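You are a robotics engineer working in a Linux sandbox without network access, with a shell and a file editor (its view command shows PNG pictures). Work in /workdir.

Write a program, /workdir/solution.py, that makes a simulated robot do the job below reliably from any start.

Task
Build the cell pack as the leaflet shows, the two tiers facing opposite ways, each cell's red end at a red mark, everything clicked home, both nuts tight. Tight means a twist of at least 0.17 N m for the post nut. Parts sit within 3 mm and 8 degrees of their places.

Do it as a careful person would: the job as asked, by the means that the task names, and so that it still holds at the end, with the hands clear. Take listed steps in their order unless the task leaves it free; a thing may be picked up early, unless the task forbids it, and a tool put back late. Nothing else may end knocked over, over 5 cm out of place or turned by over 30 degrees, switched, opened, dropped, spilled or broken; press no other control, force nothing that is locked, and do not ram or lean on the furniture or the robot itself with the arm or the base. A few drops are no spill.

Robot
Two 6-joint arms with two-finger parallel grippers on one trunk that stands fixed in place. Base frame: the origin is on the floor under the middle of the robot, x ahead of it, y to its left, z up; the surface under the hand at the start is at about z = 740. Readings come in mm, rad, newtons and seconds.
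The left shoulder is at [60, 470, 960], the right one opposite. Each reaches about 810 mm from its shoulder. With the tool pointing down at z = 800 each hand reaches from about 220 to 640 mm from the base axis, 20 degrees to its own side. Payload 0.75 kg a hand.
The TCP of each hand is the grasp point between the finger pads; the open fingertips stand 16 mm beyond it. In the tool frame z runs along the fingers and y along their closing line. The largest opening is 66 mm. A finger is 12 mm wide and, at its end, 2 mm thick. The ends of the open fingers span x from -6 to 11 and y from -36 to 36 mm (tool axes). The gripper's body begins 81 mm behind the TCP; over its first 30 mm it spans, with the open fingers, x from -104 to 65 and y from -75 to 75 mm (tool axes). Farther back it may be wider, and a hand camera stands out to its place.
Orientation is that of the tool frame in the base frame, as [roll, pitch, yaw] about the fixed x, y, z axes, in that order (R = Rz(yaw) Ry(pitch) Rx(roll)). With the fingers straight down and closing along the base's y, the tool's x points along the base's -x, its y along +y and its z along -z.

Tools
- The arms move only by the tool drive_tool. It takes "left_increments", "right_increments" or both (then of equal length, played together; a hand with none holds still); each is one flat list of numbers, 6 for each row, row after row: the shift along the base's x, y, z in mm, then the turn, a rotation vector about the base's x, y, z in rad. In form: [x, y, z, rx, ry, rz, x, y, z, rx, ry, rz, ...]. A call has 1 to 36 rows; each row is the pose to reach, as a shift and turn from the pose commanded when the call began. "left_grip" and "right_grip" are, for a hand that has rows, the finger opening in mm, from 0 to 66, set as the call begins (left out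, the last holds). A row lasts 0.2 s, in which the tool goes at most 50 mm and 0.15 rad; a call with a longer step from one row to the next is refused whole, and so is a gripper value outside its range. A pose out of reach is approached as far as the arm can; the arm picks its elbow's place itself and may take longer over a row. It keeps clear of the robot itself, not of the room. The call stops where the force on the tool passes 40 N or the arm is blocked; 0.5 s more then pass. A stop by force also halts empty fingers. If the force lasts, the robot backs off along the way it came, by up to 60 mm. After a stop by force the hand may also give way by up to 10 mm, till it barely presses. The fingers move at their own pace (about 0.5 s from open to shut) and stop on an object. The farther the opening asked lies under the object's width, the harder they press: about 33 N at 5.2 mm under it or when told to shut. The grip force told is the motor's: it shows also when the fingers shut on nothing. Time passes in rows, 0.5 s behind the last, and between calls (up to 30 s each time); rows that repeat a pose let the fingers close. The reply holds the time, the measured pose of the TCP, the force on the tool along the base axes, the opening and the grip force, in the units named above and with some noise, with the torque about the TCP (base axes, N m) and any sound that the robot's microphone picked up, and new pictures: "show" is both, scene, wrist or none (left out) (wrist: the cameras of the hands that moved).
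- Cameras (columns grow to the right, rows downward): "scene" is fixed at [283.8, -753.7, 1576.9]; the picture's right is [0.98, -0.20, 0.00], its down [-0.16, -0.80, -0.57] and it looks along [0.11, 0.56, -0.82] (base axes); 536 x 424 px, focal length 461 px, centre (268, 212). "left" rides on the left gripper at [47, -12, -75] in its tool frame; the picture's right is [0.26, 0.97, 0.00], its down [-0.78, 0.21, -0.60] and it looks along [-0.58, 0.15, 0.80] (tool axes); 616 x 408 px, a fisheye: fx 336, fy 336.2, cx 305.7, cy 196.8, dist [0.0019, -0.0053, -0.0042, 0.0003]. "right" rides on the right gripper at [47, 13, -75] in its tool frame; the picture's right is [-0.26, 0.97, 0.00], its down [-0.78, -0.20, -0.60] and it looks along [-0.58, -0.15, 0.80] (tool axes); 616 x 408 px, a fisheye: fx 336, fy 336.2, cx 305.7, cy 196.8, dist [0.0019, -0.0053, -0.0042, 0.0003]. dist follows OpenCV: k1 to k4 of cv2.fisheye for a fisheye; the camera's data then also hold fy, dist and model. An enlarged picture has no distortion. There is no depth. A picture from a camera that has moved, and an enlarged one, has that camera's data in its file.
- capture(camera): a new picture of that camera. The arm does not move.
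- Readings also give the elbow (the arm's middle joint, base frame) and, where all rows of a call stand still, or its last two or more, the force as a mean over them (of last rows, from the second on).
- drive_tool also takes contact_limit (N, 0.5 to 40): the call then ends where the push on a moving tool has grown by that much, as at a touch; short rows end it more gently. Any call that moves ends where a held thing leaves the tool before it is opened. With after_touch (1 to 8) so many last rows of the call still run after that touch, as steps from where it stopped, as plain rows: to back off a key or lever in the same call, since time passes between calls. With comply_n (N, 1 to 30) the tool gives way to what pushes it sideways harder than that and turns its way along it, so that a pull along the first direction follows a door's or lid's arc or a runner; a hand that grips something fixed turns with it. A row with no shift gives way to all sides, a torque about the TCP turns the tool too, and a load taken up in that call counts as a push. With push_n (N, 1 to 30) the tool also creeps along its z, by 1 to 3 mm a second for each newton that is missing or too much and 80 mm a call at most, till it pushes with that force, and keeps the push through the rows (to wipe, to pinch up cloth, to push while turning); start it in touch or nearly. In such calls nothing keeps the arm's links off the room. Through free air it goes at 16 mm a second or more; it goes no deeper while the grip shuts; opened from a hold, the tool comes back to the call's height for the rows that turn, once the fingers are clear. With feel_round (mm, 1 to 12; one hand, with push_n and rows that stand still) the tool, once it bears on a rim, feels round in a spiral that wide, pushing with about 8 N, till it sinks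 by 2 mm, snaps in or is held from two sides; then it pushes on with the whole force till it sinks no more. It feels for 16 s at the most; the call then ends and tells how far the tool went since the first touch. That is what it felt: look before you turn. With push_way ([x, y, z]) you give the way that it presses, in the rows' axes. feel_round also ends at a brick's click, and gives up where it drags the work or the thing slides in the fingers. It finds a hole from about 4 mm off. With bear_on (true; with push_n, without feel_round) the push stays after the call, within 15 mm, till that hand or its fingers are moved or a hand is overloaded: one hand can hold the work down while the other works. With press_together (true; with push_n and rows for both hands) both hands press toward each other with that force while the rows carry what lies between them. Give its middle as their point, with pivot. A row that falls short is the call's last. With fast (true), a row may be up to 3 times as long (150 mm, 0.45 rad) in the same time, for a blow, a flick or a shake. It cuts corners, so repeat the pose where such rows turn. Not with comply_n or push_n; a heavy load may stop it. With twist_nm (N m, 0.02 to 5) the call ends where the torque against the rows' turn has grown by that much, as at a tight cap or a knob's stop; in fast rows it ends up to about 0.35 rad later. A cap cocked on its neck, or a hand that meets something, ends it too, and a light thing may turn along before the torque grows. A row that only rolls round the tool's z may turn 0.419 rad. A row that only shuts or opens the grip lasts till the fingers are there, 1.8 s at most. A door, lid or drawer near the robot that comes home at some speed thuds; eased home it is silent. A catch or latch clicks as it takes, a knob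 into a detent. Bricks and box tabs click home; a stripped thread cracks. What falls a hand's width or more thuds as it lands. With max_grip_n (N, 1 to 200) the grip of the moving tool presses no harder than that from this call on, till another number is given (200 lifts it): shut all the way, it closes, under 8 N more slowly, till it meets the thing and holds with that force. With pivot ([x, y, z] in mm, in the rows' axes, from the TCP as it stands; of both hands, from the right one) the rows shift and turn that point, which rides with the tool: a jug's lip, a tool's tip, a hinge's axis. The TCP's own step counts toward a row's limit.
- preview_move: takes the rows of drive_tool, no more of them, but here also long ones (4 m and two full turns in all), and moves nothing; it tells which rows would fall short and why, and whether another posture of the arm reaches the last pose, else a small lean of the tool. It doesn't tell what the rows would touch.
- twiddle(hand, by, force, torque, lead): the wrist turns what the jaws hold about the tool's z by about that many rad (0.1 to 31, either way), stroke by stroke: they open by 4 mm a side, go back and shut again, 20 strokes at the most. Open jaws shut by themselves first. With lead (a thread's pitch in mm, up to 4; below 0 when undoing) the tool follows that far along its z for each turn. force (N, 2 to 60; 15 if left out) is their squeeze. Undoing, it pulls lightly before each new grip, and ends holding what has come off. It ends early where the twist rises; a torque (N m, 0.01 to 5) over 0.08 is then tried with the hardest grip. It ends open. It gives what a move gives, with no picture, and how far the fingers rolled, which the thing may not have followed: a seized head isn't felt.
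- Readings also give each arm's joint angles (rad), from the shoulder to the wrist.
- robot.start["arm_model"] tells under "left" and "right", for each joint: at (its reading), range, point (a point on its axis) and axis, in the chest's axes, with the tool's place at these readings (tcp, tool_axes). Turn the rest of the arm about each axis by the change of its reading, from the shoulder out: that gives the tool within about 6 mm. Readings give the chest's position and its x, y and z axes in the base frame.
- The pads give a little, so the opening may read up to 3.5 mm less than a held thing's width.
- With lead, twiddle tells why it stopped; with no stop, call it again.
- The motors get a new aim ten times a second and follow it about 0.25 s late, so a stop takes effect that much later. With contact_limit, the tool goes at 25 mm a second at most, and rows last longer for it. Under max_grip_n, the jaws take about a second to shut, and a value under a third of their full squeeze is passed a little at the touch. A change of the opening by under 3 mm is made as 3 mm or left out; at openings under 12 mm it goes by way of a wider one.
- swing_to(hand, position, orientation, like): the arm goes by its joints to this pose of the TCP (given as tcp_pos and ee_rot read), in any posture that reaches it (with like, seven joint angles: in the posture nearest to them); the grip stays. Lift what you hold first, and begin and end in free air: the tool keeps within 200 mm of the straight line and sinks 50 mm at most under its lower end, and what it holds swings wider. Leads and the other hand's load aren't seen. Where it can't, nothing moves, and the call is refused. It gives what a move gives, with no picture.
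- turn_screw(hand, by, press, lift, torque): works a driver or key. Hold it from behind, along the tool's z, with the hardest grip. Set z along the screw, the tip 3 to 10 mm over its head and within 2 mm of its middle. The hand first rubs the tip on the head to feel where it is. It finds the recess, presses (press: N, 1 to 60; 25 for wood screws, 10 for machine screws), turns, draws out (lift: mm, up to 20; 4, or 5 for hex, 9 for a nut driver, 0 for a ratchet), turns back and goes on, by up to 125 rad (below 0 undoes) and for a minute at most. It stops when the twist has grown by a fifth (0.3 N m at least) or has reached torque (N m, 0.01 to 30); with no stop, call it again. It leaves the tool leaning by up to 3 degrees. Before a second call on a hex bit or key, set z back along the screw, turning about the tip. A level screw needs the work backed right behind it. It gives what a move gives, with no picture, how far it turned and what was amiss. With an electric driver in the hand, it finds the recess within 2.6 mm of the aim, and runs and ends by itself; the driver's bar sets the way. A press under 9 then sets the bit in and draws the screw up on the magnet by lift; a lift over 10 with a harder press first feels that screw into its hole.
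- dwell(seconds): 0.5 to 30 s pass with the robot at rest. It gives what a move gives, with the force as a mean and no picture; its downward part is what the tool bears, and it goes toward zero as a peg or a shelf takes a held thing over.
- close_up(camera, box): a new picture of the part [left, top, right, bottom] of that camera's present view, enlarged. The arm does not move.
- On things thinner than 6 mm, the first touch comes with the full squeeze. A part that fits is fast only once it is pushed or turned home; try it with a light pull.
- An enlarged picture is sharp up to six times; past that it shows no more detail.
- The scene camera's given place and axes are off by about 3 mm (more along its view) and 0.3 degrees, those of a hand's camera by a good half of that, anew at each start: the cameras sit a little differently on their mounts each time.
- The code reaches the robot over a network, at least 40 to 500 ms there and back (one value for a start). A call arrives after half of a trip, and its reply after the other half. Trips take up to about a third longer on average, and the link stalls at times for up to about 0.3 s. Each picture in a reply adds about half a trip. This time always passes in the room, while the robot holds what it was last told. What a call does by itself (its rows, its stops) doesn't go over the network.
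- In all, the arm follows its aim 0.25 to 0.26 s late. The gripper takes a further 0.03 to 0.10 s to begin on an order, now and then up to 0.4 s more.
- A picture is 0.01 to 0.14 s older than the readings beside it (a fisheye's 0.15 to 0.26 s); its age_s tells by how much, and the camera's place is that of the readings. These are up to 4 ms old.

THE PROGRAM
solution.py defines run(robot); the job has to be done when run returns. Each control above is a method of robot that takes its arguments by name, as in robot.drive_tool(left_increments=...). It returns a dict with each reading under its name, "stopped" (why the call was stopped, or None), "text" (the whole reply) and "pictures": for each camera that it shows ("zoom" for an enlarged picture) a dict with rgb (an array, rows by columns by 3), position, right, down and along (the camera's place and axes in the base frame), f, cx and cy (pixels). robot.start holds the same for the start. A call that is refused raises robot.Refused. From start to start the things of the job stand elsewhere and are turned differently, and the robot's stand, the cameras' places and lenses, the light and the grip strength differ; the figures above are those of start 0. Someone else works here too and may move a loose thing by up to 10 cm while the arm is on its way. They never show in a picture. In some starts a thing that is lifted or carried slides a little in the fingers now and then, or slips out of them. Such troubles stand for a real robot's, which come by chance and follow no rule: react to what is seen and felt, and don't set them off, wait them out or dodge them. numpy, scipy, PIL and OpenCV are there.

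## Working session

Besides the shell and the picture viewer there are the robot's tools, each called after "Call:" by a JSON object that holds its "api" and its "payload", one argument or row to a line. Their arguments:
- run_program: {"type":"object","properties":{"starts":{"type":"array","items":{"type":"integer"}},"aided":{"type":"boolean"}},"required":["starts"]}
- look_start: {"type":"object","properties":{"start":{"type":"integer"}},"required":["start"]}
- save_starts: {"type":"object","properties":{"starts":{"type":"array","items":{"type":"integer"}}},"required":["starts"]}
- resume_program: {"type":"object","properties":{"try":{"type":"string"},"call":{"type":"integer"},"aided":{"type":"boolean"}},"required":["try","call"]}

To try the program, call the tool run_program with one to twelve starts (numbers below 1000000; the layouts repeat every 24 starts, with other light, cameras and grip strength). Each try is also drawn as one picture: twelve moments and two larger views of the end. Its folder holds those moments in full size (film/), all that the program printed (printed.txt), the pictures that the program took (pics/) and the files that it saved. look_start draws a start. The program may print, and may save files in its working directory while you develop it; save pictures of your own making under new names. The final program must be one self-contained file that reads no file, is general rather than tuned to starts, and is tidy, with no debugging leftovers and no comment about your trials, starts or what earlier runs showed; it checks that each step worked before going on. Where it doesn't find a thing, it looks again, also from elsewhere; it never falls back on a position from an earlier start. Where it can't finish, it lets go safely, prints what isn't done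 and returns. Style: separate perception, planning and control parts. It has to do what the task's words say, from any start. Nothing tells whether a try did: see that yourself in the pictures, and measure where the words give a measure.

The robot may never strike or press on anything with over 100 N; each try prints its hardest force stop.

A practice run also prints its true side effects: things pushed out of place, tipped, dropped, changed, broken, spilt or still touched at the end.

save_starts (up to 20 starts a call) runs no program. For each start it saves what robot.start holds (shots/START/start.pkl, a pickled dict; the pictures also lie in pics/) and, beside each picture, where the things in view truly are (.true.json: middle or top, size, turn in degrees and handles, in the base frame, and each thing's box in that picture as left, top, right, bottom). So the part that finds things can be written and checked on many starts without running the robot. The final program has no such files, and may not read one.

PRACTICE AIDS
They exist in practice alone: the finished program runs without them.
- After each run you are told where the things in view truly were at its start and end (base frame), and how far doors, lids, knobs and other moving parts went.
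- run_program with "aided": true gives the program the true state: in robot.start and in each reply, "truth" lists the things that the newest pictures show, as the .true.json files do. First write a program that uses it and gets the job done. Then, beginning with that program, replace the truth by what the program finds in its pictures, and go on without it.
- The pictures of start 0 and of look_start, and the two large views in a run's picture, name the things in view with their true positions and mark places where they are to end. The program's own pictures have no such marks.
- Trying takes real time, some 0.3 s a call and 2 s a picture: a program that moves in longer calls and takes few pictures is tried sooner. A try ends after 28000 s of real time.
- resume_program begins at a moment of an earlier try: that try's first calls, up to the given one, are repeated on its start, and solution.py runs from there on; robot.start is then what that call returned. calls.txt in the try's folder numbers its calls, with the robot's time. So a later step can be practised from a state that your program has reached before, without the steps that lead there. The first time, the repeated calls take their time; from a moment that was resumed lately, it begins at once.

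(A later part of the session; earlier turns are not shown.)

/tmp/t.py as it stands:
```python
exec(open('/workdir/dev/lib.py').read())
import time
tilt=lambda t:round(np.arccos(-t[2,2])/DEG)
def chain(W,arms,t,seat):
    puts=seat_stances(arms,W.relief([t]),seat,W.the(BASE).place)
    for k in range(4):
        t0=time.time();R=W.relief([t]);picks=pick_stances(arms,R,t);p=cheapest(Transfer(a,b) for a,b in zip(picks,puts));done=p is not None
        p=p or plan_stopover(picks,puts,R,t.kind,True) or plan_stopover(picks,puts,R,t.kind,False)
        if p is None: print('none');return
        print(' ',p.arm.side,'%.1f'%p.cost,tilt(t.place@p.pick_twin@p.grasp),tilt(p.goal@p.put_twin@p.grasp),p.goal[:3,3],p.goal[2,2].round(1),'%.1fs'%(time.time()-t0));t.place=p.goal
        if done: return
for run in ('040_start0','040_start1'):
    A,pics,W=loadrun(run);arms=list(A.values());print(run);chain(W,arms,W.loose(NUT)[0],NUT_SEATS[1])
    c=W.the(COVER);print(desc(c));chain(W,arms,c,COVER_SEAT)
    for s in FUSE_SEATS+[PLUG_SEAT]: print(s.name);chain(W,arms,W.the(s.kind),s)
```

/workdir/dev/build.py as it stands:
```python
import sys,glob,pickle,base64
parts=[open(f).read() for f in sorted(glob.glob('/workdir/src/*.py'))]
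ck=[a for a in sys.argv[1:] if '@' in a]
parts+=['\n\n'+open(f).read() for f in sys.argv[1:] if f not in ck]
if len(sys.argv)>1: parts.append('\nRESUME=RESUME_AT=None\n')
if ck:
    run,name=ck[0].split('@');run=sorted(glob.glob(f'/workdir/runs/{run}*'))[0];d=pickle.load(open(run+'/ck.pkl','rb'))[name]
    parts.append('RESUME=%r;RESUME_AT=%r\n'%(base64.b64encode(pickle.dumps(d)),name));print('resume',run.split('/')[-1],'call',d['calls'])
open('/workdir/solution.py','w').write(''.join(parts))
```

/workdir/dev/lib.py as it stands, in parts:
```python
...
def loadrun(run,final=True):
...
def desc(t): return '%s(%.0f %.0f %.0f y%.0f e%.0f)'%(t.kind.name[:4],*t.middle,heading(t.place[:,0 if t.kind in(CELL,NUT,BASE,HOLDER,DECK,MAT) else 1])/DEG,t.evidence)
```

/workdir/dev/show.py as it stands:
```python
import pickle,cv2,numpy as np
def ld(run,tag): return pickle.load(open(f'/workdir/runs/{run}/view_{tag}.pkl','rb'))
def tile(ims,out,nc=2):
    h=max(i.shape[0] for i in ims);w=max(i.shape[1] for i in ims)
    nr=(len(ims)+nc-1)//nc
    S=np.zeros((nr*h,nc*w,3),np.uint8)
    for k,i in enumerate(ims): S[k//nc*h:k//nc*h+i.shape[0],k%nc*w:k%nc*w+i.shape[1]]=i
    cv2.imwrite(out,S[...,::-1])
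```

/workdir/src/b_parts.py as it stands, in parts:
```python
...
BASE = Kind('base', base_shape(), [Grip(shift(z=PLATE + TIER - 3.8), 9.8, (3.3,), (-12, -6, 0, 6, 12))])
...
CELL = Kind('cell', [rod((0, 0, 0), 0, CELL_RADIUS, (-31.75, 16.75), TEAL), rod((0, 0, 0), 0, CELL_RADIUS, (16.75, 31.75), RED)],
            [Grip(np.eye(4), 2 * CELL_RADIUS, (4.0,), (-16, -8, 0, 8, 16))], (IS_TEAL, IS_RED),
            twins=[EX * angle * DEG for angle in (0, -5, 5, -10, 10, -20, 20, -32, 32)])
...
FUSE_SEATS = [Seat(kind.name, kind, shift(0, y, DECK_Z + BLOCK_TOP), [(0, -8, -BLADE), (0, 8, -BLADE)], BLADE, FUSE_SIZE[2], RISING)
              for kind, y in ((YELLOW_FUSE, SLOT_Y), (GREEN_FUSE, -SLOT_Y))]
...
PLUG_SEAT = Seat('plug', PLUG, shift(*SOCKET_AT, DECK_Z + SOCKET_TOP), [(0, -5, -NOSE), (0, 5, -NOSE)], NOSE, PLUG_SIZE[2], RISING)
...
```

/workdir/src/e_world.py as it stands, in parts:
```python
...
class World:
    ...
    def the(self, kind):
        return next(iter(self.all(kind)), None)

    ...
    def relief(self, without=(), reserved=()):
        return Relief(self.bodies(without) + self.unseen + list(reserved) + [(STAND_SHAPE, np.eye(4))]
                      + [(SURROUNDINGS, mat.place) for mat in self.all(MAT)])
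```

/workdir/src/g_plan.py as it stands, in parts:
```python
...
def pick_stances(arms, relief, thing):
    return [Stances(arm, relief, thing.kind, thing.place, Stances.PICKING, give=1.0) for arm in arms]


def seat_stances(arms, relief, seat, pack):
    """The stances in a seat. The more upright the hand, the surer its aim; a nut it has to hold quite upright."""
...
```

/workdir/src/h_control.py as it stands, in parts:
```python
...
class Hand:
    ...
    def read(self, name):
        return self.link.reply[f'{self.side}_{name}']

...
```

```bash
cd /workdir; cat src/j_job.py src/h_control.py
```

```text
# =====================================================================================
# The job
# =====================================================================================

class Job:
    """Builds the pack step by step, in the leaflet's order."""

    def __init__(self, robot):
        self.worker = Worker(robot)
        self.world, self.arms = self.worker.world, [hand.arm for hand in self.worker.hands.values()]
        self.troubled, self.strays, self.surveys = False, [], 1

    def take(self, choose):
        """Get hold of the part and by the plan that `choose` gives, choosing anew if a close look spoils the plan. Returns the hand."""
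        for _ in range(5):
            thing, plan = choose()
            if plan is None:
                raise Failed(f'no hand can get at the {thing.kind.name}')
            if plan.seat and thing.kind in LARGE:
                self.worker.rehearse(plan)
            tool = self.worker.approach(thing, plan)
            if tool is not None:
                hand = self.worker.hands[plan.arm.side]
                self.worker.grasp(hand, thing, plan, tool)
                return hand
        raise Failed(f'the {thing.kind.name} keeps lying otherwise than planned')

    def persist(self, step, tries=6):
        """Do a step, and after a trouble put things in order and do it again."""
        for left in reversed(range(tries)):
            try:
                self.recover()
                return step()
            except Failed as trouble:
                print(f'Trouble: {trouble}.')
                self.troubled = True
                if not left:
                    raise

    def free_hand(self, hand):
        """Raise a hand clear of the work and empty it: what it still holds goes to a free place."""
        worker, thing = self.worker, hand.held
        if hand.holding and thing.kind is not BASE:
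            worker.lift(hand, HOVER)
            pick = hand.plan.pick
            pick.costs = np.where(np.arange(len(pick.costs)) == hand.plan.number, 0, np.inf)
            hand.plan = plan_removal([pick], self.world.relief([thing]), thing, thing.kind.rests) or hand.plan
            return worker.set_down(hand)
        if thing:
            hand.held, thing.held = None, False
            self.strays.append(thing)
        if hand.read('grip_force') > 5:
            hand.grip(min(hand.gap + 12, WIDEST))
        worker.lift(hand, HOVER)

    def recover(self):
        """After a trouble: empty the hands, and find the pack and whatever has fallen."""
        if self.troubled:
            for hand in self.worker.hands.values():
                if hand not in self.worker.parked:
                    hand.anchor()
                    self.free_hand(hand)
            if self.world.the(MAT):
                self.worker.review_pack()
            while self.strays:
                self.worker.look_for(self.strays.pop())
            self.troubled = False

    def look_around(self):
        self.world.things = []
        self.worker.calibrate()
        pictures = self.worker.survey(0)
        if not self.world.complete():
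            pictures += self.worker.survey(1)
        self.worker.find_cover(pictures, apply(self.world.the(MAT).place, (-150, 0, 0)), (120, 500))
        self.world.unseen = []

    def move_aside(self, thing, reserved):
        def choose():
            if thing not in self.world.things:
                raise Failed(f'the {thing.kind.name} is not where it was')
            picks = pick_stances(self.arms, self.world.relief([thing]), thing)
            return thing, plan_removal(picks, self.world.relief([thing], reserved), thing, thing.kind.rests[:1 if thing.kind is NUT else 4])

        hand = self.take(choose)
        self.worker.lift(hand, 20)
        self.worker.set_down(hand)

    def draw_base_near(self):
        """Slide the base to where the hands can work on it from above."""
        base = self.world.the(BASE)
        for _ in range(10):
            goal, in_way = plan_workplace(self.arms, self.world)
            if goal is None:
                raise Failed('there is no room to work on the base')
            if in_way:
                self.move_aside(min(in_way, key=lambda thing: thing.kind is HOLDER), [([swept_by_base(base.place, goal, 20)], np.eye(4))])
            elif np.linalg.norm(goal[:2, 3] - base.place[:2, 3]) < 10:
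                return
            else:
                relief = self.world.relief([base])
                plan = cheapest(Transfer(pick, Stances(pick.arm, relief, BASE, goal, Stances.PUTTING, 1.0))
                                for pick in pick_stances(self.arms, relief, base))
                if plan is None:
                    raise Failed('no hand can get at the base')
                hand, tool = self.worker.hands[plan.arm.side], self.worker.approach(base, plan)
                if tool is not None and not plan_workplace(self.arms, self.world)[1]:
                    self.worker.grasp(hand, base, plan, tool)
                    self.worker.slide(hand, goal)
        raise Failed('the base does not get to its workplace')

    def find_loose(self, kind):
        """The loose parts of a kind; if none is known, the whole table is looked over for one."""
        for _ in range(3):
            if self.world.loose(kind):
                return self.world.loose(kind)
            self.surveys += 1
            pictures = self.worker.survey(self.surveys)
            if kind is COVER:
                self.worker.find_cover(pictures, apply(self.world.the(MAT).place, (-100, 0, 0)), (200, 600))
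        raise Failed(f'no {kind.name} is to be seen')

    def choose_part(self, seat):
        """A loose part for a seat, and its transfer: into the seat if one can be had, or else to a stopover."""
        things, options = self.find_loose(seat.kind), []
        things = [thing for thing in things if self.world.on_pack(thing)] or things
        puts = seat_stances(self.arms, self.world.relief(things), seat, self.world.the(BASE).place)
        for thing in sorted(things, key=lambda thing: (thing.failures, -thing.middle[1] * np.sign(seat.home[1, 3]))):
            picks = pick_stances(self.arms, self.world.relief([thing]), thing)
            plan = cheapest(Transfer(pick, put) for pick, put in zip(picks, puts))
            options.append((plan.cost + thing.failures if plan else np.inf, thing, picks, plan))
            if options[-1][0] < GOOD_ENOUGH:
                break
        _, thing, _, plan = min(options, key=lambda option: option[0])
        if plan:
            plan.seat = seat
            return thing, plan
        for _, thing, picks, _ in options:
            relief = self.world.relief([thing])
            plan = plan_stopover(picks, puts, relief, seat.kind, True) or plan_stopover(picks, puts, relief, seat.kind, False)
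            if plan:
                break
        return thing, plan

    def fetch(self, seat):
        """Take up a part so that it can go into its seat. Returns the hand."""
        for _ in range(4):
            hand = self.take(lambda: self.choose_part(seat))
            self.worker.lift(hand, 20)
            if hand.plan.seat:
                return hand
            self.worker.set_down(hand)
        raise Failed(f'the {seat.name} cannot be brought to its place')

    def fill(self, seat):
        if not self.world.seated_in(seat):
            self.worker.insert(self.fetch(seat))
        thing = self.world.seated_in(seat)
        hand = self.worker.working_hand(thing.middle)
        self.worker.engage(hand)
        self.worker.secure(hand, thing)

    def withdraw(self):
        for hand in self.worker.hands.values():
            self.worker.park(hand)

    def run(self):
        to_do = list(LEAFLET)
        try:
            self.persist(self.look_around, 3)
            self.persist(self.draw_base_near)
            while to_do:
                self.persist(lambda: self.fill(to_do[0]))
                to_do.pop(0)
        except Failed:
            print('Not done:', ', '.join(seat.name for seat in to_do))
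        try:
            self.persist(self.withdraw, 3)
        except Failed:
            print('Not done: taking the hands away')
        if not to_do:
            print('The pack is built.')


def run(robot):
    Job(robot).run()


# =====================================================================================
# Control
# =====================================================================================

MOST_ROWS = 34
# How far a joint's aim leads it (rad): for each unit of its load, while it slides, and at most while it sticks.
DROOP = np.array([0, -7, -3.8, -19, -22, 0]) / 1000
SLIDING = np.array([2.4, 7, 6, 2.5, 3.4, 3]) / 1000
STICKING = np.array([3.5, 7, 7, 5.5, 5.5, 7]) / 1000
LOADED_FRICTION = np.array([0, 4, 0, 0, 0, 0]) / 1000
STIFFNESS = np.array([240, 240, 230, 40, 40, 40])
SHOULDER, ROLL = np.eye(6)[[1, 5]]
AIM_LOW = JOINT_LOW - [0, 0, 0.04, 0, 0.1, 0]


class Failed(Exception):
    """A step did not work."""


class Link:
    """Passes calls to the robot, keeps the newest of each reading and counts the clicks that are heard."""

    def __init__(self, robot):
        self.robot, self.reply, self.clicks = robot, dict(robot.start), 0

    def call(self, tool, **arguments):
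        try:
            reply = getattr(self.robot, tool)(**arguments)
        except self.robot.Refused as refusal:
            raise Failed(f'{tool} was refused: {refusal}') from refusal
        self.clicks += any(line.startswith('heard') and ('snap' in line or 'click' in line) for line in reply['text'].splitlines())
        self.reply.update({'stopped': None}, **reply)
        return self.reply


class Hand:
    """Moves one arm along paths of joint angles, making up for the joints' friction, and takes its pictures.

    `held` is the thing between its fingers, `load` that thing's pose in the tool's frame, and `plan` the transfer it was taken for.
    """

    def __init__(self, link, side):
        self.link, self.side = link, side
        self.lens = Picture(link.reply['pictures'][side])
        self.arm, self.mounts = Arm(side, inv(self.reading) @ self.lens.camera), 1
        self.signs = np.where([1, 0, 0, 1, 0, 1], -self.arm.sign, 1)
        self.aim = self.balance(self.q)
        self.held, self.load, self.plan, self.hold_gap = None, None, None, 0.0

    def read(self, name):
        return self.link.reply[f'{self.side}_{name}']

    @property
    def reading(self):
        return pose(self.read('tcp_pos'), Rotation.from_euler('xyz', self.read('ee_rot')).as_matrix())

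    @property
    def q(self):
        """The joint angles: their own coarse readings, refined by the reading of the tool's pose."""
        coarse = np.delete(self.read('joint angles'), 2) * self.signs
        tool, origins, axes = self.arm.chain(coarse)
        trust = 1 / np.array([0.1] * 3 + [0.001] * 3) ** 2
        rates = np.hstack([np.cross(axes, tool[:3, 3] - origins), axes])
        return coarse + np.linalg.solve(rates * trust @ rates.T + np.eye(6) / 0.0006 ** 2, rates * trust @ between(tool, self.reading))

    @property
    def tool(self):
        return self.arm.true_pose(self.q)

    @property
    def gap(self):
        return self.read('finger_gap')

    @property
    def holding(self):
        return self.held is not None and abs(self.gap - self.hold_gap) < 3

    def command(self, aims, grip=None, **options):
        """Send the motors through joint aims, one for each row or as many more as the rows' limits need."""
        rows, last = [], self.aim
        for aim in np.clip(aims, AIM_LOW, JOINT_HIGH):
            step = between(*self.arm.read_pose(np.array([last, aim])))
            count = int(max(np.linalg.norm(step[:3]) / ROW_SHIFT, np.linalg.norm(step[3:]) / ROW_TURN)) + 1
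            rows += list(np.linspace(last, aim, count + 1)[1:])
            last = aim
        if grip is not None:
            options[f'{self.side}_grip'] = float(grip)
        while rows:
            start = self.arm.read_pose(self.aim)
            steps = [between(start, p) for p in self.arm.read_pose(np.array(rows[:MOST_ROWS]))]
            count = next((k for k, step in enumerate(steps) if np.linalg.norm(step[3:]) > 2.9), len(steps))
            reply = self.link.call('drive_tool', **{f'{self.side}_increments': np.ravel(steps[:count]).tolist()}, **options)
            self.aim, rows = (self.q, []) if reply['stopped'] else (rows[count - 1], rows[count:])
            self.check_hold()

    def check_hold(self):
        if self.held:
            self.held.place = self.tool @ self.load
            if not self.holding or 'left the tool' in (self.link.reply['stopped'] or ''):
                self.hold_gap = np.inf
                raise Failed(f'the {self.held.kind.name} slipped out of the fingers')

    def balance(self, q):
        """The aim at which the motors just bear the arm's weight."""
        return q + DROOP * self.arm.loads(q)

    def anchor(self):
        """Set the motors' aim anew by a swing on the spot: a stop or a row that fell short leaves it unknown."""
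        self.aim = np.clip(self.balance(self.q), AIM_LOW, JOINT_HIGH)
        tool = self.arm.read_pose(self.aim)
        self.link.call('swing_to', hand=self.side, position=tool[:3, 3].tolist(), like=np.insert(self.aim * self.signs, 2, 0).tolist(),
                       orientation=Rotation.from_matrix(tool[:3, :3]).as_euler('xyz').tolist())
        self.check_hold()

    def follow(self, path, rest=0, **options):
        """Go through joint angles, one for each row."""
        at, way, aims = self.q, np.zeros(6), []
        for q in path:
            moves = np.abs(q - at) > 0.001
            way, at = np.where(moves, np.sign(q - at), way), np.where(moves, q, at)
            aims.append(self.balance(q) + way * (SLIDING + LOADED_FRICTION * self.arm.loads(q)))
        self.command(aims + aims[-1:] * rest, **options)

    def creep(self, goal, points, share=0.65, rows=2):
        """Lean on the joints, too gently for them to jump, so that points on the tool drift towards a goal pose's."""
        q = self.q
        miss = (apply(goal, points) - apply(self.tool, points)) * [1, 1, 0.3]
        rates = self.arm.rates(q, points) * [1, 1, 0.3]
        wanted = np.einsum('pjk,pk->j', rates, miss) / np.maximum(np.sqrt((rates ** 2).sum((0, 2)) * len(points)), 60)
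        self.command([self.balance(q) + share * (STICKING + LOADED_FRICTION * self.arm.loads(q)) * np.clip(wanted / 0.3, -1, 1)] * rows)

    def line(self, goal, speed=8.0, **options):
        """Move the tool straight to a pose, by about `speed` mm in a row."""
        start = self.tool
        step = between(start, goal)
        count = int(max(np.linalg.norm(step[:3]), 100 * np.linalg.norm(step[3:])) / speed) + 2
        shares = np.sin(np.linspace(0, QUARTER, count + 1)[1:]) if count > 2 else (0.5, 1)
        self.follow(self.arm.joints(np.array([nudge(start, step * share) for share in shares])), **options)

    def miss(self, goal, points):
        """How far points on the tool are from where a goal pose has them: to the side, and in height."""
        off = apply(self.tool, points) - apply(goal, points)
        return np.linalg.norm(off[:, :2], axis=1).max(), off[:, 2].mean()

    def settle(self, goal, points, tolerance, tries=4):
        """Work points on the tool to within a tolerance of where a goal pose has them."""
        for _ in range(tries):
            aside, above = self.miss(goal, points)
            if max(aside, 0.7 * abs(above)) < tolerance:
                break
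            if aside > 3 or abs(above) > 1.5:
                self.follow([self.arm.joints(goal)])
            else:
                self.creep(goal, points)

    def on_arc(self, goal, points):
        """The tool's pose at its present height from which the shoulder alone would lower it to a goal pose."""
        q = self.arm.joints(goal)
        return self.arm.true_pose(q + SHOULDER * self.miss(goal, points)[1] / self.arm.rates(q, points)[:, 1, 2].mean())

    def align(self, goal, points, tolerance, tries=8):
        """Work points on the tool onto the shoulder's arc down to a goal pose. Returns how far they stay off."""
        for _ in range(tries):
            wanted = self.on_arc(goal, points)
            if self.miss(wanted, points)[0] < tolerance:
                break
            self.creep(wanted, points)
        return self.miss(self.on_arc(goal, points), points)[0]

    def sink(self, depth, points):
        """Lower points on the tool by the shoulder alone, which moves without jumps."""
        q, depth = self.q, max(depth, 0)
        turn = -depth / self.arm.rates(q, points)[:, 1, 2].mean()
        self.follow([q + SHOULDER * turn * share for share in np.linspace(0, 1, int(depth / 2.5) + 2)[1:]], rest=1)

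    def press(self, goal, point, forces):
        """Push a point on the tool straight down to a goal pose, harder and harder till there is a click, and ease off again."""
        q, clicks = self.arm.joints(goal), self.link.clicks
        lead = -self.arm.rates(q, [point])[0, :, 2] / 1000 / STIFFNESS
        for force in forces:
            self.command(np.linspace(self.aim, self.balance(q) + force * lead, 6)[1:])
            if self.link.clicks > clicks or self.link.reply['stopped']:
                break
        self.command(np.linspace(self.aim, self.balance(self.q), 4)[1:])

    def feel(self):
        """Bear down lightly and feel round in a spiral till the held part sinks in."""
        self.command([self.aim] * 2, push_n=6, feel_round=3, push_way=[0, 0, -1])
        self.anchor()

    def roll(self, angle, step, grip=None, **options):
        """Turn the last joint alone to an angle, by `step` in a row, after the fingers have gone to `grip`. Returns why it stopped."""
        turn, rows = angle - self.aim[5], []
        if grip is not None:
            options[f'{self.side}_grip'], rows = float(grip), [0, 0, 0]
        rows += list(np.linspace(0, turn, int(abs(turn) / step) + 2)[1:])
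        steps = np.outer(rows, np.r_[0, 0, 0, self.arm.read_pose(self.aim)[:3, 2]])
        stopped = self.link.call('drive_tool', **{f'{self.side}_increments': steps.ravel().tolist()}, **options)['stopped']
        self.aim = self.q if stopped else self.aim + ROLL * turn
        return stopped

    @property
    def twist(self):
        """The torque against a forward roll."""
        return -self.reading[:3, 2] @ self.read('wrist_torque')

    def bear_down(self, share):
        """Take a share of the shoulder's friction off the way down."""
        q = self.q
        self.command([self.balance(q) + SHOULDER * share * (SLIDING + LOADED_FRICTION * self.arm.loads(q))])

    def grip(self, opening, **options):
        self.command([self.aim], grip=opening, **options)

    def picture(self):
        """A new picture of the hand's camera, taken at rest."""
        for _ in range(3):
            before = self.reading
            self.command([self.aim], show='wrist')
            if np.linalg.norm(between(before, self.reading)[:3]) < 0.8:
                break
        data = self.link.reply['pictures'][self.side]
        self.mounts += 1
        change = between(self.arm.given_mount, inv(self.reading) @ Picture(data).camera)
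        self.arm.given_mount = nudge(self.arm.given_mount, change / self.mounts)
        return HandPicture(data, self.arm, self.q, self.gap)

    def close_up(self, point, radius):
        """An enlarged picture of what lies within a radius of a point."""
        seen = apply(inv(self.tool @ self.arm.mount()), point)
        half = np.clip(self.lens.focal[0] * radius / np.linalg.norm(seen), 40, self.lens.height / 2)
        middle = np.clip(self.lens.project(seen), half, np.array([self.lens.width, self.lens.height]) - half)
        data = self.link.call('close_up', camera=self.side, box=[int(v) for v in np.r_[middle - half, middle + half]])['pictures']['zoom']
        return HandPicture(data, self.arm, self.q, self.gap)
```

```bash
cd /workdir; cat dev/lib.py dev/hooks.py dev/x6.py dev/sum.py dev/ed.py; cat src/e_world.py
```

```text
import sys,glob;sys.path.insert(0,'/workdir/dev')
from show import *
for f in sorted(glob.glob('/workdir/src/*.py')): exec(compile(open(f).read(),f,'exec'))
np.set_printoptions(precision=2,suppress=True,linewidth=160)
_s=open('/workdir/dev/fitmodel.py').read();exec(_s[_s.index('def overlay'):])
def repic(d,arm=None,gap=66):
    p=Picture.__new__(Picture);p.__dict__.update(d);p._channels=None;p.screens=[(finger_shape(gap),inv(arm.mount()))] if arm else []
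    return p
def load_x1(run):
    LOG,SAVE,E,P=pickle.load(open(f'/workdir/runs/{run}/x1.pkl','rb'));A={};pics=[]
    for s in E: A[s]=Arm(s,E[s][1]);A[s].errors=E[s][0]
    for s,q,g,d in SAVE:
        if s in A: p=repic(d,A[s],g);p.camera=A[s].true_pose(p.q)@A[s].mount();pics.append(p)
    return A,pics,P
def topview(pics,frame,xs,ys,z,step):
    X,Y=np.meshgrid(np.arange(xs[1],xs[0],-step),np.arange(ys[1],ys[0],-step),indexing='ij');W=apply(frame,np.stack([X,Y,0*X+z],-1))
    out=np.zeros(X.shape+(3,),np.uint8);best=np.zeros(X.shape)
    for p in pics:
        px=p.pixels(W);d=p.camera[:3,3]-W;r=np.linalg.norm(d,axis=-1);sc=(d[...,2]/r)**4/r*p.clear(px)*p.focal[0]
        m=sc>best;out[m]=p.sample(px,p.rgb)[m];best[m]=sc[m]
    for x in range(int(np.ceil(xs[0]/50))*50,int(xs[1]),50): cv2.putText(out,str(x),(0,int((xs[1]-x)/step)+4),0,.4,(255,0,255));out[int((xs[1]-x)/step),::6]=(255,0,255)
    for y in range(int(np.ceil(ys[0]/50))*50,int(ys[1]),50): cv2.putText(out,str(y),(int((ys[1]-y)/step),10),0,.4,(255,0,255));out[::6,min(int((ys[1]-y)/step),out.shape[1]-1)]=(255,0,255)
    return out
KINDS={k.name:k for k in (MAT,BASE,HOLDER,DECK,CELL,NUT,YELLOW_FUSE,GREEN_FUSE,PLUG,COVER)}
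SEATS={s.name:s for s in LEAFLET}
def mkworld(ts):
    w=World();w.unseen=[]
    for n,p,m in ts: w.add(KINDS[n],p).seat=SEATS.get(m)
    return w
def loadrun(run,final=True):
    run=sorted(glob.glob(f'/workdir/runs/{run}*'))[0];D=pickle.load(open(run+'/dev.pkl','rb'));A={};pics=[]
    for s,(e,g) in D['arms'].items(): A[s]=Arm(s,g);A[s].errors=e
    F=[f for f in sorted(glob.glob(run+'/pics/*.png'),key=lambda f:int(f.split('/')[-1].split('_')[0])) if '/000_' not in f]
    for k,d in enumerate(D['pics']):
        p=HandPicture.__new__(HandPicture);p.__dict__.update(d);p._channels=None
        if final: p.arm=A[d['side']]
        else: p.arm=Arm(d['side'],d['given']);p.arm.errors=d['errors']
        p.rgb=cv2.imdecode(d['png'],1) if 'png' in d else cv2.imread(F[k])[...,::-1].copy()
        p.recalibrate();pics.append(p)
    return A,pics,mkworld(D['world'])
def truth_of(run,when='start'):
    pass
def draw(p,W,scale=1,skip=()):
    im=cv2.resize(p.rgb,None,fx=scale,fy=scale,interpolation=cv2.INTER_CUBIC) if scale!=1 else p.rgb.copy();v=inv(p.camera)
    for t in W.things:
        if t.kind is MAT or t.kind in skip: continue
        pts,n,ch=visible_edges(p,t.kind.shape,v@t.place,p.screens,5)
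        for u in (p.project(apply(v@t.place,pts))+.5)*scale-.5: cv2.circle(im,tuple(np.round(u*16).astype(int)),10,(255,0,255) if t.kind is NUT else (0,0,255),-1,cv2.LINE_AA,4)
    return im
def desc(t): return '%s(%.0f %.0f %.0f y%.0f e%.0f)'%(t.kind.name[:4],*t.middle,heading(t.place[:,0 if t.kind in(CELL,NUT,BASE,HOLDER,DECK,MAT) else 1])/DEG,t.evidence)
import pickle,time,traceback,sys
np.set_printoptions(precision=2,suppress=True,linewidth=200)
OUT=open('log.txt','w',buffering=1);PICS=[];DEV={'calls':0,'t':0}
def log(*a): print('%5.0f c%d'%(DEV['t'],DEV['calls']),*[('%.2f'%x if isinstance(x,(float,np.floating)) else x) for x in a],file=OUT)
def hook(owner,name):
    def deco(f):
        old=getattr(owner,name);setattr(owner,name,lambda *a,**k:f(old,*a,**k))
    return deco
def six(a,b): return between(a,b)*[1,1,1,57.3,57.3,57.3]
@hook(Link,'call')
def _(old,self,tool,**k):
    self.reply['stopped']=None;r=old(self,tool,**k);DEV['calls']+=1;DEV['t']=r['t']
    if r['stopped']: log('STOPPED',tool,r['stopped'][:110])
    return r
@hook(Hand,'picture')
def _(old,self):
    c=DEV['calls'];p=keep(old,self)
    if DEV['calls']>c+1: log('  unsteady',DEV['calls']-c)
    return p
@hook(Hand,'close_up')
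def _(old,*a): return keep(old,*a)
def keep(old,self,*a,**k):
    p=old(self,*a,**k);p.number=DEV['calls']
    d={k:v for k,v in p.__dict__.items() if k not in('screens','_channels','arm','rgb')};d.update(png=cv2.imencode('.png',p.rgb)[1],side=self.side,errors=self.arm.errors.copy(),given=self.arm.given_mount.copy())
    if 'W' in DEV: d['world']=[(t.kind.name,t.place.copy(),t.seat and t.seat.name) for t in DEV['W'].world.things]
    PICS.append(d);return p
@hook(Finder,'sight')
def _(old,self,picture,thing,*a,**k):
    b=thing.place;r=old(self,picture,thing,*a,**k);f=DEV.get('fit')
    log('sight',picture.arm.side[0],thing.kind.name,'FAIL' if r is None else '%.2f %d innov %s'%(f.share,f.count,six(b,f.place)));return r
@hook(Finder,'fit_level')
def _(old,*a,**k): DEV['fit']=old(*a,**k);return DEV['fit']
def dump(w):
    pickle.dump(dict(trace=TRACE,pics=PICS,arms={s:(h.arm.errors,h.arm.given_mount) for s,h in w.hands.items()},world=[(t.kind.name,t.place,t.seat and t.seat.name) for t in w.world.things]),open('dev.pkl','wb'))

import base64,zlib
KINDS={k.name:k for k in (MAT,BASE,HOLDER,DECK,CELL,NUT,YELLOW_FUSE,GREEN_FUSE,PLUG,COVER)}
SEATS={s.name:s for s in LEAFLET}
def desc(t): return '%s(%.0f %.0f %.0f y%.0f e%.0f)'%(t.kind.name[:4],*t.middle,heading(t.place[:,0 if t.kind in(CELL,NUT,BASE,HOLDER,DECK,MAT) else 1])/DEG,t.evidence)
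CKS={}
def checkpoint(job,name):
    w=job.worker;T=w.world.things
    d=dict(calls=DEV['calls'],reply={k:np.array(v).tolist() for k,v in w.link.reply.items() if k not in('pictures','truth','arm_model','text')},parked=[h.side for h in w.parked],
      things=[(t.kind.name,{**t.__dict__,'kind':None,'seat':t.seat and t.seat.name,'landmark':None}) for t in T],
      hands={s:dict({k:v for k,v in h.__dict__.items() if k not in('link','arm','lens','held','plan')},held=h.held and T.index(h.held),arm=(h.arm.given_mount,h.arm.errors),lens={**h.lens.__dict__,'rgb':None}) for s,h in w.hands.items()})
    CKS[name]=d;pickle.dump(CKS,open('ck.pkl','wb'));log('== checkpoint',name)
def restore(robot):
    d=pickle.loads(base64.b64decode(RESUME));w=Worker.__new__(Worker);w.link=Link(robot);w.link.reply={**d['reply'],**w.link.reply};w.world=World();w.world.unseen=[];w.hands={}
    for n,t in d['things']: x=w.world.add(KINDS[n],None);x.__dict__.update(t,kind=KINDS[n],seat=t['seat'] and SEATS[t['seat']])
    for s,v in d['hands'].items():
        h=w.hands[s]=Hand.__new__(Hand);h.__dict__.update(v,plan=None,link=w.link,arm=Arm(s,v['arm'][0]),lens=Picture.__new__(Picture),held=v['held'] and w.world.things[v['held']]);h.arm.errors=v['arm'][1];h.lens.__dict__.update(v['lens'])
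    w.finder=Finder(w.world,[h.arm for h in w.hands.values()]);w.parked={w.hands[s] for s in d['parked']};DEV['calls']=d['calls']
    j=Job.__new__(Job);j.worker,j.world,j.arms=w,w.world,[h.arm for h in w.hands.values()];j.troubled,j.strays,j.surveys=False,[],1;return j
def tilt(t): return np.arccos(np.clip(-t[2,2],-1,1))/DEG
@hook(Link,'call')
def _(old,self,tool,**k):
    r=old(self,tool,**k);x=[l for l in r.get('text','').split('\n') if l and not l.startswith(('t:','left','right','chest','stops so','stopped in'))]
    if x and tool!='close_up' and 'show' not in k: log('  text',x)
    return r
@hook(Worker,'approach')
def _(old,self,thing,plan):
    b=thing.place;log('approach',plan.arm.side[0],desc(thing),'cost',plan.cost,'tilts %.0f %.0f'%(tilt(b@plan.pick_twin@plan.grasp),tilt(plan.goal@plan.put_twin@plan.grasp)),'w',plan.width,plan.opening,'to',plan.seat.name if plan.seat else plan.goal[:3,3])
    r=old(self,thing,plan);log('  seen',six(b,thing.place),'ok' if r is not None else 'REPLAN');return r
@hook(Worker,'grasp')
def _(old,self,hand,thing,plan,tool):
    try: old(self,hand,thing,plan,tool)
    finally: log('  grasp miss',six(tool,hand.tool),'gap',hand.gap,hand.read('grip_force'))
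@hook(Finder,'fit_held')
def _(old,self,p,thing,*a):
    f=old(self,p,thing,*a);R=np.kron(np.eye(2),p.tool[:3,:3].T);log('  held',f.share,f.count,R@six(thing.place,f.place));return f
@hook(Finder,'track_pack')
def _(old,self,p,*a):
    b=self.world.the(BASE).place;r=old(self,p,*a);n=self.world.the(BASE).place;log('  pack',r,six(b,n),n[:3,3]);return r
@hook(Hand,'align')
def _(old,self,goal,pts,*a):
    c=DEV['calls'];b=self.miss(self.on_arc(goal,pts),pts)[0];r=old(self,goal,pts,*a);log('  align %.2f -> %.2f in %d, above %.1f'%(b,r,DEV['calls']-c,self.miss(goal,pts)[1]));return r
@hook(Hand,'sink')
def _(old,self,depth,pts):
    b=self.tool;r=old(self,depth,pts);log('  sink',depth,apply(self.tool,pts).mean(0)-apply(b,pts).mean(0),'F',self.read('force'));return r
@hook(Hand,'press')
def _(old,self,goal,pt,forces):
    b=self.tool;c=DEV['calls'];old(self,goal,pt,forces);log('  press',forces[DEV['calls']-c-2],apply(self.tool,pt)-apply(goal,pt),'from',apply(b,pt)-apply(goal,pt))
@hook(Worker,'release')
def _(old,self,hand,*a):
    t=hand.held;old(self,hand,*a);log('  released',desc(t),'in pack',six(np.eye(4),inv(self.world.the(BASE).place)@t.place),'gap',hand.gap)
def truth(w,*names):
    T=w.link.reply.get('truth',[]);b=[t for t in T if t['name']=='pack base']
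    return ['%s %s y%s t%s z%s'%(t['name'][-6:],t['centre'][:2],t['yaw'],t['tilt'],t['foot_top_z']) for t in T if 'cell' not in t['name'][-6:] and (not b or np.linalg.norm(np.subtract(t['centre'],b[0]['centre']))<115)]
@hook(Finder,'open_side')
def _(old,*a): r=old(*a);log('  open side',r);return r
@hook(Finder,'measure')
def _(old,self,p,t): f=old(self,p,t);log('  measure',t.kind.name,f.share,f.count,six(t.place,f.place));return f
def weigh(hand):
    q0=hand.q;band=STICKING+LOADED_FRICTION*hand.arm.loads(q0);b=q0+DROOP*hand.arm.loads(q0);out=[]
    for s in (1,-1,1,-1):
        amp=(band+0.03)*s*np.array([1,-1,1,1,1,1])
        hand.command(list(np.linspace(hand.aim,b+amp,8)[1:])+[b+amp]*2);q=hand.q
        out.append(hand.aim-q-DROOP*hand.arm.loads(q))
    out=np.array(out);pt=apply(hand.load,hand.held.kind.shape[0].middle) if hand.held else TIP
    log('  weigh',hand.held and hand.held.kind.name,'mid',out.mean(0)*1000,'half',(out[::2].mean(0)-out[1::2].mean(0))*500,'per N',hand.arm.rates(q0,[pt])[0,:,2]/STIFFNESS)
    hand.follow([q0])
TRACE=[]
@hook(Hand,'command')
def _(old,self,*a,**k):
    r=old(self,*a,**k);TRACE.append((DEV['calls'],self.side,self.aim.copy(),self.q,np.r_[self.read('force'),self.read('wrist_torque')],self.held and self.held.kind.name,np.array(a[0])));return r
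@hook(Finder,'fit_seated')
def _(old,self,p,t,*a): f,at=old(self,p,t,*a);log('  seated',t.kind.name,f.share,f.count,six(np.eye(4),at));return f,at
@hook(Worker,'enter')
def _(old,self,hand,seat,offset):
    r=old(self,hand,seat,offset);log('  enter',seat.name,offset,r,'!!' if (r.mean() if seat.kind is CELL else r.max())>=seat.entry-seat.bite else '');return r
@hook(Worker,'tighten')
def _(old,*a): r=old(*a);log('  twist',r,'idle',a[-1]);return r
@hook(Failed,'__init__')
def _(old,self,m): old(self,m);log('FAILED',m)
for _n in ('clarify','look_for','relocate'):
    hook(Worker,_n)(lambda old,self,t,n=_n:(log('!!',n,desc(t)),old(self,t))[1])
hook(Worker,'survey')(lambda old,self,n:(log('!! survey',n),old(self,n))[1])
@hook(Hand,'feel')
def _(old,self): b=self.tool;old(self);log('  !feel',six(b,self.tool))
SKIP=STOP=None
def run(robot):
    j=restore(robot) if RESUME else Job(robot);w=DEV['W']=j.worker
    steps=[('looked',j.look_around),('near',j.draw_base_near)]+[(s.name,lambda s=s:j.fill(s)) for s in LEAFLET if s.kind is not SKIP]+[('away',j.withdraw)]
    if RESUME: steps=steps[[n for n,f in steps].index(RESUME_AT)+1:]
    try:
        for n,f in steps:
            j.persist(f);checkpoint(j,n)
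            if n==STOP: break
            if n=='looked': log(*[desc(t) for t in w.world.things])
        print('built')
    except Failed as e: print('gave up at',n)
    except Exception: log(traceback.format_exc());print('crash',traceback.format_exc()[-300:])
    finally: dump(w)
# usage: sum.py RUN... : troubles of each run in brief
import sys,glob,re
for a in sys.argv[1:]:
  for r in sorted(glob.glob(f'/workdir/runs/{a}*')):
    try: L=open(r+'/log.txt').read().split('\n')
    except OSError: continue
    print('==',r.split('/')[-1],L[-2][:40]);at=''
    for l in L:
        if 'checkpoint' in l: at=l.split('checkpoint ')[1]
        if re.search('FAILED|!!|!feel|thud|Error|STOPPED(?!.*(torque grew|it sank))',l): print('  [%s]'%at,re.sub(' +',' ',l[6:])[:125])
def sub(f,a,b,n=1):
    f=f if '/' in f else [g for g in __import__('glob').glob('/workdir/src/*.py') if g.split('/')[-1].startswith(f)][0]
    s=open(f).read();assert a in s,(f,a);open(f,'w').write(s.replace(a,b,n))
def cut(f,a,b,new):
    "replace from the text a up to (not including) the text b; b None = end"
    f=f if '/' in f else [g for g in __import__('glob').glob('/workdir/src/*.py') if g.split('/')[-1].startswith(f)][0]
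    s=open(f).read();i=s.index(a);j=len(s) if b is None else s.index(b,i+1);open(f,'w').write(s[:i]+new+s[j:])


# =====================================================================================
# What is known of the room
# =====================================================================================

class Thing:
    """A part and its pose. It has a `seat` once it is in the pack, and a `landmark` while it serves the calibration.

    `evidence` is how well it has been seen, and `failures` how often the work on it has gone wrong.
    """

    def __init__(self, kind, place):
        self.kind, self.place = kind, place
        self.landmark, self.seat, self.held, self.clicked = None, None, False, False
        self.evidence, self.failures = 0.0, 0

    @property
    def loose(self):
        return not (self.seat or self.held)

    @property
    def middle(self):
        return apply(self.place, self.kind.shape[0].middle)


class Relief:
    """The heights of the room's surfaces on a grid of 1 mm."""

    CORNER, SIZE = np.array([140, -800]), np.array([630, 1600])
    # For the fingertips, the shanks and the hand's body: the least room beside and under them, and what is ample.
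    TIGHT, AMPLE, TRAVEL = ((1, 0.2), (3, 1), (11, 4)), ((4, 0.2), (7, 5), (20, 12)), ((14, 14), (16, 14), (24, 14))

    def __init__(self, bodies):
        self.layers = {0: np.zeros(self.SIZE, np.float32)}
        for solids, place in bodies:
            for solid in solids:
                self.add(solid, place)

    def add(self, solid, place):
        outline = apply(place, solid.points)[:, :2] - self.CORNER
        low, high = (np.clip(v, 0, self.SIZE).astype(int) for v in (np.ceil(outline.min(0)), outline.max(0) + 1))
        xs, ys = (np.arange(low[k], high[k], dtype=np.float32) + self.CORNER[k] - np.float32(place[k, 3]) for k in (0, 1))
        top, bottom = np.float32(np.inf), np.float32(-np.inf)
        for (a, b, c), d in zip(solid.planes[:, :3] @ place[:3, :3].T, solid.planes[:, 3]):
            level = np.add.outer(np.float32(a) * xs + np.float32(d), np.float32(b) * ys) / np.float32(-c if abs(c) > 1e-5 else -1e-5)
            top, bottom = (top, np.maximum(bottom, level)) if c < -1e-5 else (np.minimum(top, level), bottom)
        window = self.layers[0][low[0]:high[0], low[1]:high[1]]
        np.maximum(window, np.where(top >= bottom, top + np.float32(place[2, 3]), 0), out=window)

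    def height(self, points, radius=0):
        """The highest surface within a radius of each point, or with a radius below 0 the lowest."""
        if radius not in self.layers:
            spread = cv2.dilate if radius > 0 else cv2.erode
            self.layers[radius] = spread(self.layers[0], np.ones((2 * abs(radius) + 1,) * 2, np.uint8))
        rows, columns = (np.clip(points[..., k] - (self.CORNER[k] - 0.5), 0, self.SIZE[k] - 1).astype(np.intp) for k in (0, 1))
        return self.layers[radius][rows, columns]

    def room(self, tools, clouds, margins):
        """For each pose of the tool, by how much the clouds of points on it could sink before one lacks its margins."""
        least = np.full(len(tools), np.inf)
        for cloud, (beside, under) in zip(clouds, margins):
            for k in range(0, len(tools), 200):
                some = tools[k:k + 200].astype(np.float32)
                points = cloud.astype(np.float32) @ some[:, :3, :3].transpose(0, 2, 1) + some[:, None, :3, 3]
                least[k:k + 200] = np.minimum(least[k:k + 200], (points[..., 2] - self.height(points, beside)).min(1) - under)
        return least


class World:
    def __init__(self):
        self.things, self.tops = [], (None, None)
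        self.unseen = [([box((150, 770), (-800, 800), (TABLE_Z, 822), GROUND)], np.eye(4))]

    def add(self, kind, place):
        self.things.append(Thing(kind, place))
        return self.things[-1]

    def all(self, kind):
        return [thing for thing in self.things if thing.kind is kind]

    def the(self, kind):
        return next(iter(self.all(kind)), None)

    def loose(self, kind):
        return [thing for thing in self.all(kind) if thing.loose]

    def complete(self):
        return all(len(self.all(kind)) >= count for kind, count in STOCK.items())

    def pack(self):
        """The base and all that has been put into it."""
        return [self.the(BASE)] + [thing for thing in self.things if thing.seat]

    def pack_shape(self):
        return BASE.shape + [solid for thing in self.pack()[1:] if thing.kind is not COVER for solid in thing.seat.shape]

    def seated_in(self, seat):
        return next((thing for thing in self.things if thing.seat is seat), None)

    def on_pack(self, thing):
        x, y, _ = apply(inv(self.the(BASE).place), thing.middle)
        return abs(x) < PLATE_SPAN[0][1] + 8 and abs(y) < PLATE_SPAN[1][1] + 8

    def platforms(self):
        """The relief of the large parts, on which small ones may lie."""
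        bodies = [(thing.kind.shape, thing.place) for thing in self.things if thing.seat or (thing.kind in LARGE and not thing.held)]
        key = [place.round(1).tobytes() for _, place in bodies]
        if key != self.tops[0]:
            self.tops = key, Relief(bodies)
        return self.tops[1]

    def move_pack(self, place):
        for thing in self.pack():
            thing.place = place @ thing.seat.home if thing.seat else place

    def bodies(self, without=()):
        return [(thing.kind.shape, thing.place) for thing in self.things if thing not in without]

    def relief(self, without=(), reserved=()):
        return Relief(self.bodies(without) + self.unseen + list(reserved) + [(STAND_SHAPE, np.eye(4))]
                      + [(SURROUNDINGS, mat.place) for mat in self.all(MAT)])
```

```bash
cd /workdir
cat > /tmp/t2.py <<'E'
exec(open('/workdir/dev/lib.py').read())
for run in ('040_start0','040_start1','040_start19'):
    A,pics,W=loadrun(run);arms=list(A.values());print(run,W.the(BASE).place[:3,3],[ (t.seat.name if t.seat else desc(t)) for t in W.things if t.kind is not CELL])
    for s in FUSE_SEATS+[PLUG_SEAT]:
        t=W.the(s.kind);R=W.relief([t]);puts=seat_stances(arms,R,s,W.the(BASE).place);picks=pick_stances(arms,R,t)
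        print(s.name,[np.isfinite(p.costs).sum() for p in puts],[np.isfinite(p.costs).sum() for p in picks],t.place[2,:3])
E
python3 /tmp/t2.py
```

```text
040_start0 [480.52   4.63 749.3 ] ['fuse deck', 'base(480 5 758 y0 e0)', 'upper holder', 'mat(481 -120 745 y-0 e0)', 'plug(349 -183 756 y-89 e0)', 'left nut', 'yell(448 -304 755 y108 e0)', 'cove(384 -13 762 y-99 e0)', 'gree(295 -66 744 y-135 e0)', 'nut(451 -187 755 y-180 e0)']
yellow fuse [np.int64(428), np.int64(320)] [np.int64(0), np.int64(162)] [-1.   -0.03  0.02]
green fuse [np.int64(318), np.int64(426)] [np.int64(26), np.int64(144)] [-1.   -0.08 -0.  ]
plug [np.int64(260), np.int64(492)] [np.int64(0), np.int64(210)] [-1.    0.02 -0.  ]
040_start1 [470.91  44.04 749.28] ['fuse deck', 'base(471 44 758 y4 e0)', 'upper holder', 'mat(488 55 745 y2 e0)', 'gree(380 129 754 y96 e0)', 'plug(380 -79 756 y-178 e0)', 'left nut', 'cove(293 -326 752 y90 e0)', 'yell(316 115 755 y76 e0)', 'nut(308 39 751 y-15 e0)']
yellow fuse [np.int64(496), np.int64(248)] [np.int64(64), np.int64(0)] [-0.14  0.99  0.05]
green fuse [np.int64(416), np.int64(350)] [np.int64(140), np.int64(0)] [-1.   -0.01  0.01]
plug [np.int64(346), np.int64(480)] [np.int64(96), np.int64(260)] [-1.   -0.08  0.02]
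040_start19 [478.41  -3.98 750.12] ['fuse deck', 'base(478 -4 759 y-1 e0)', 'upper holder', 'mat(484 -31 745 y1 e0)', 'green fuse', 'yellow fuse', 'plug(375 -93 757 y-149 e0)', 'left nut', 'cove(482 -20 865 y89 e0)', 'right nut']
yellow fuse [np.int64(0), np.int64(0)] [np.int64(0), np.int64(0)] [ 0.01 -0.    1.  ]
green fuse [np.int64(0), np.int64(0)] [np.int64(0), np.int64(0)] [ 0.01 -0.    1.  ]
plug [np.int64(144), np.int64(396)] [np.int64(48), np.int64(238)] [-1.   -0.01  0.01]
```

```bash
cd /workdir; sed -i 's/^    c=W.the(COVER);print(desc(c));chain(W,arms,c,COVER_SEAT)$//' /tmp/t.py; python3 /tmp/t.py
```

```text
040_start0
  right 12.6 52 38 [282.    51.48 751.2 ] 0.0 0.9s
  left 3.2 45 45 [ 390. -144.  750.] 1.0 0.2s
  right 0.0 0 0 [480.39 -94.34 806.97] 1.0 0.2s
yellow fuse
  right 3.3 36 53 [480.27  23.67 820.79] 1.0 0.2s
green fuse
  right 3.6 9 8 [ 462.   -151.1   754.45] 0.0 1.7s
  right 3.5 45 45 [480.29 -14.33 820.82] 1.0 0.1s
plug
  right 2.7 30 60 [452.33 -51.35 817.84] 1.0 0.2s
040_start1
  left 5.5 8 13 [366.    -3.27 757.79] 0.3 3.3s
  right 2.0 40 30 [294.   0. 740.] 1.0 0.4s
  right 1.0 0 0 [477.24 -54.96 806.52] 1.0 0.3s
yellow fuse
  left 2.5 9 0 [279.55  55.76 754.4 ] 0.0 0.9s
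  left 2.5 38 52 [469.72  62.74 820.84] 1.0 0.1s
green fuse
  left 2.6 1 0 [279.55  64.24 744.45] 0.0 1.2s
  right 3.2 45 45 [472.14  24.82 820.71] 1.0 0.1s
plug
  right 3.1 22 67 [446.56 -13.88 817.68] 1.0 0.1s
```

```bash
cd /workdir; python3 dev/build.py dev/hooks.py dev/x6.py; python3 -c "import ast;ast.parse(open('solution.py').read())"; ls dev
```

```text
G.pkl
base0.py
build.py
c1.py
c1_009_start0.pkl
c1_009_start5.pkl
c2.py
c3.py
cams0.pkl
cov.pkl
dims.py
droop.py
e1.py
ed.py
f1.py
f2.py
f3.py
fitmodel.py
hooks.py
j1.pkl
j1.py
kin.py
lib.py
m0.py
m1.py
m2.py
m3.py
m4.py
m5.py
m6.py
mock.py
pl1.pkl
pl2.pkl
plot.py
show.py
snaps.py
sum.py
t0.py
t1.py
t2.py
t3.py
t4.py
t5.py
t6.py
t7.py
t8.py
tr.py
u1.py
u2.py
u3.py
u4.py
u5.py
u6.py
u7.py
v.py
x1.py
x2.py
x3.py
x4.py
x5.py
x6.py
x7.py
x8.py
x9.py
xlib.py
```

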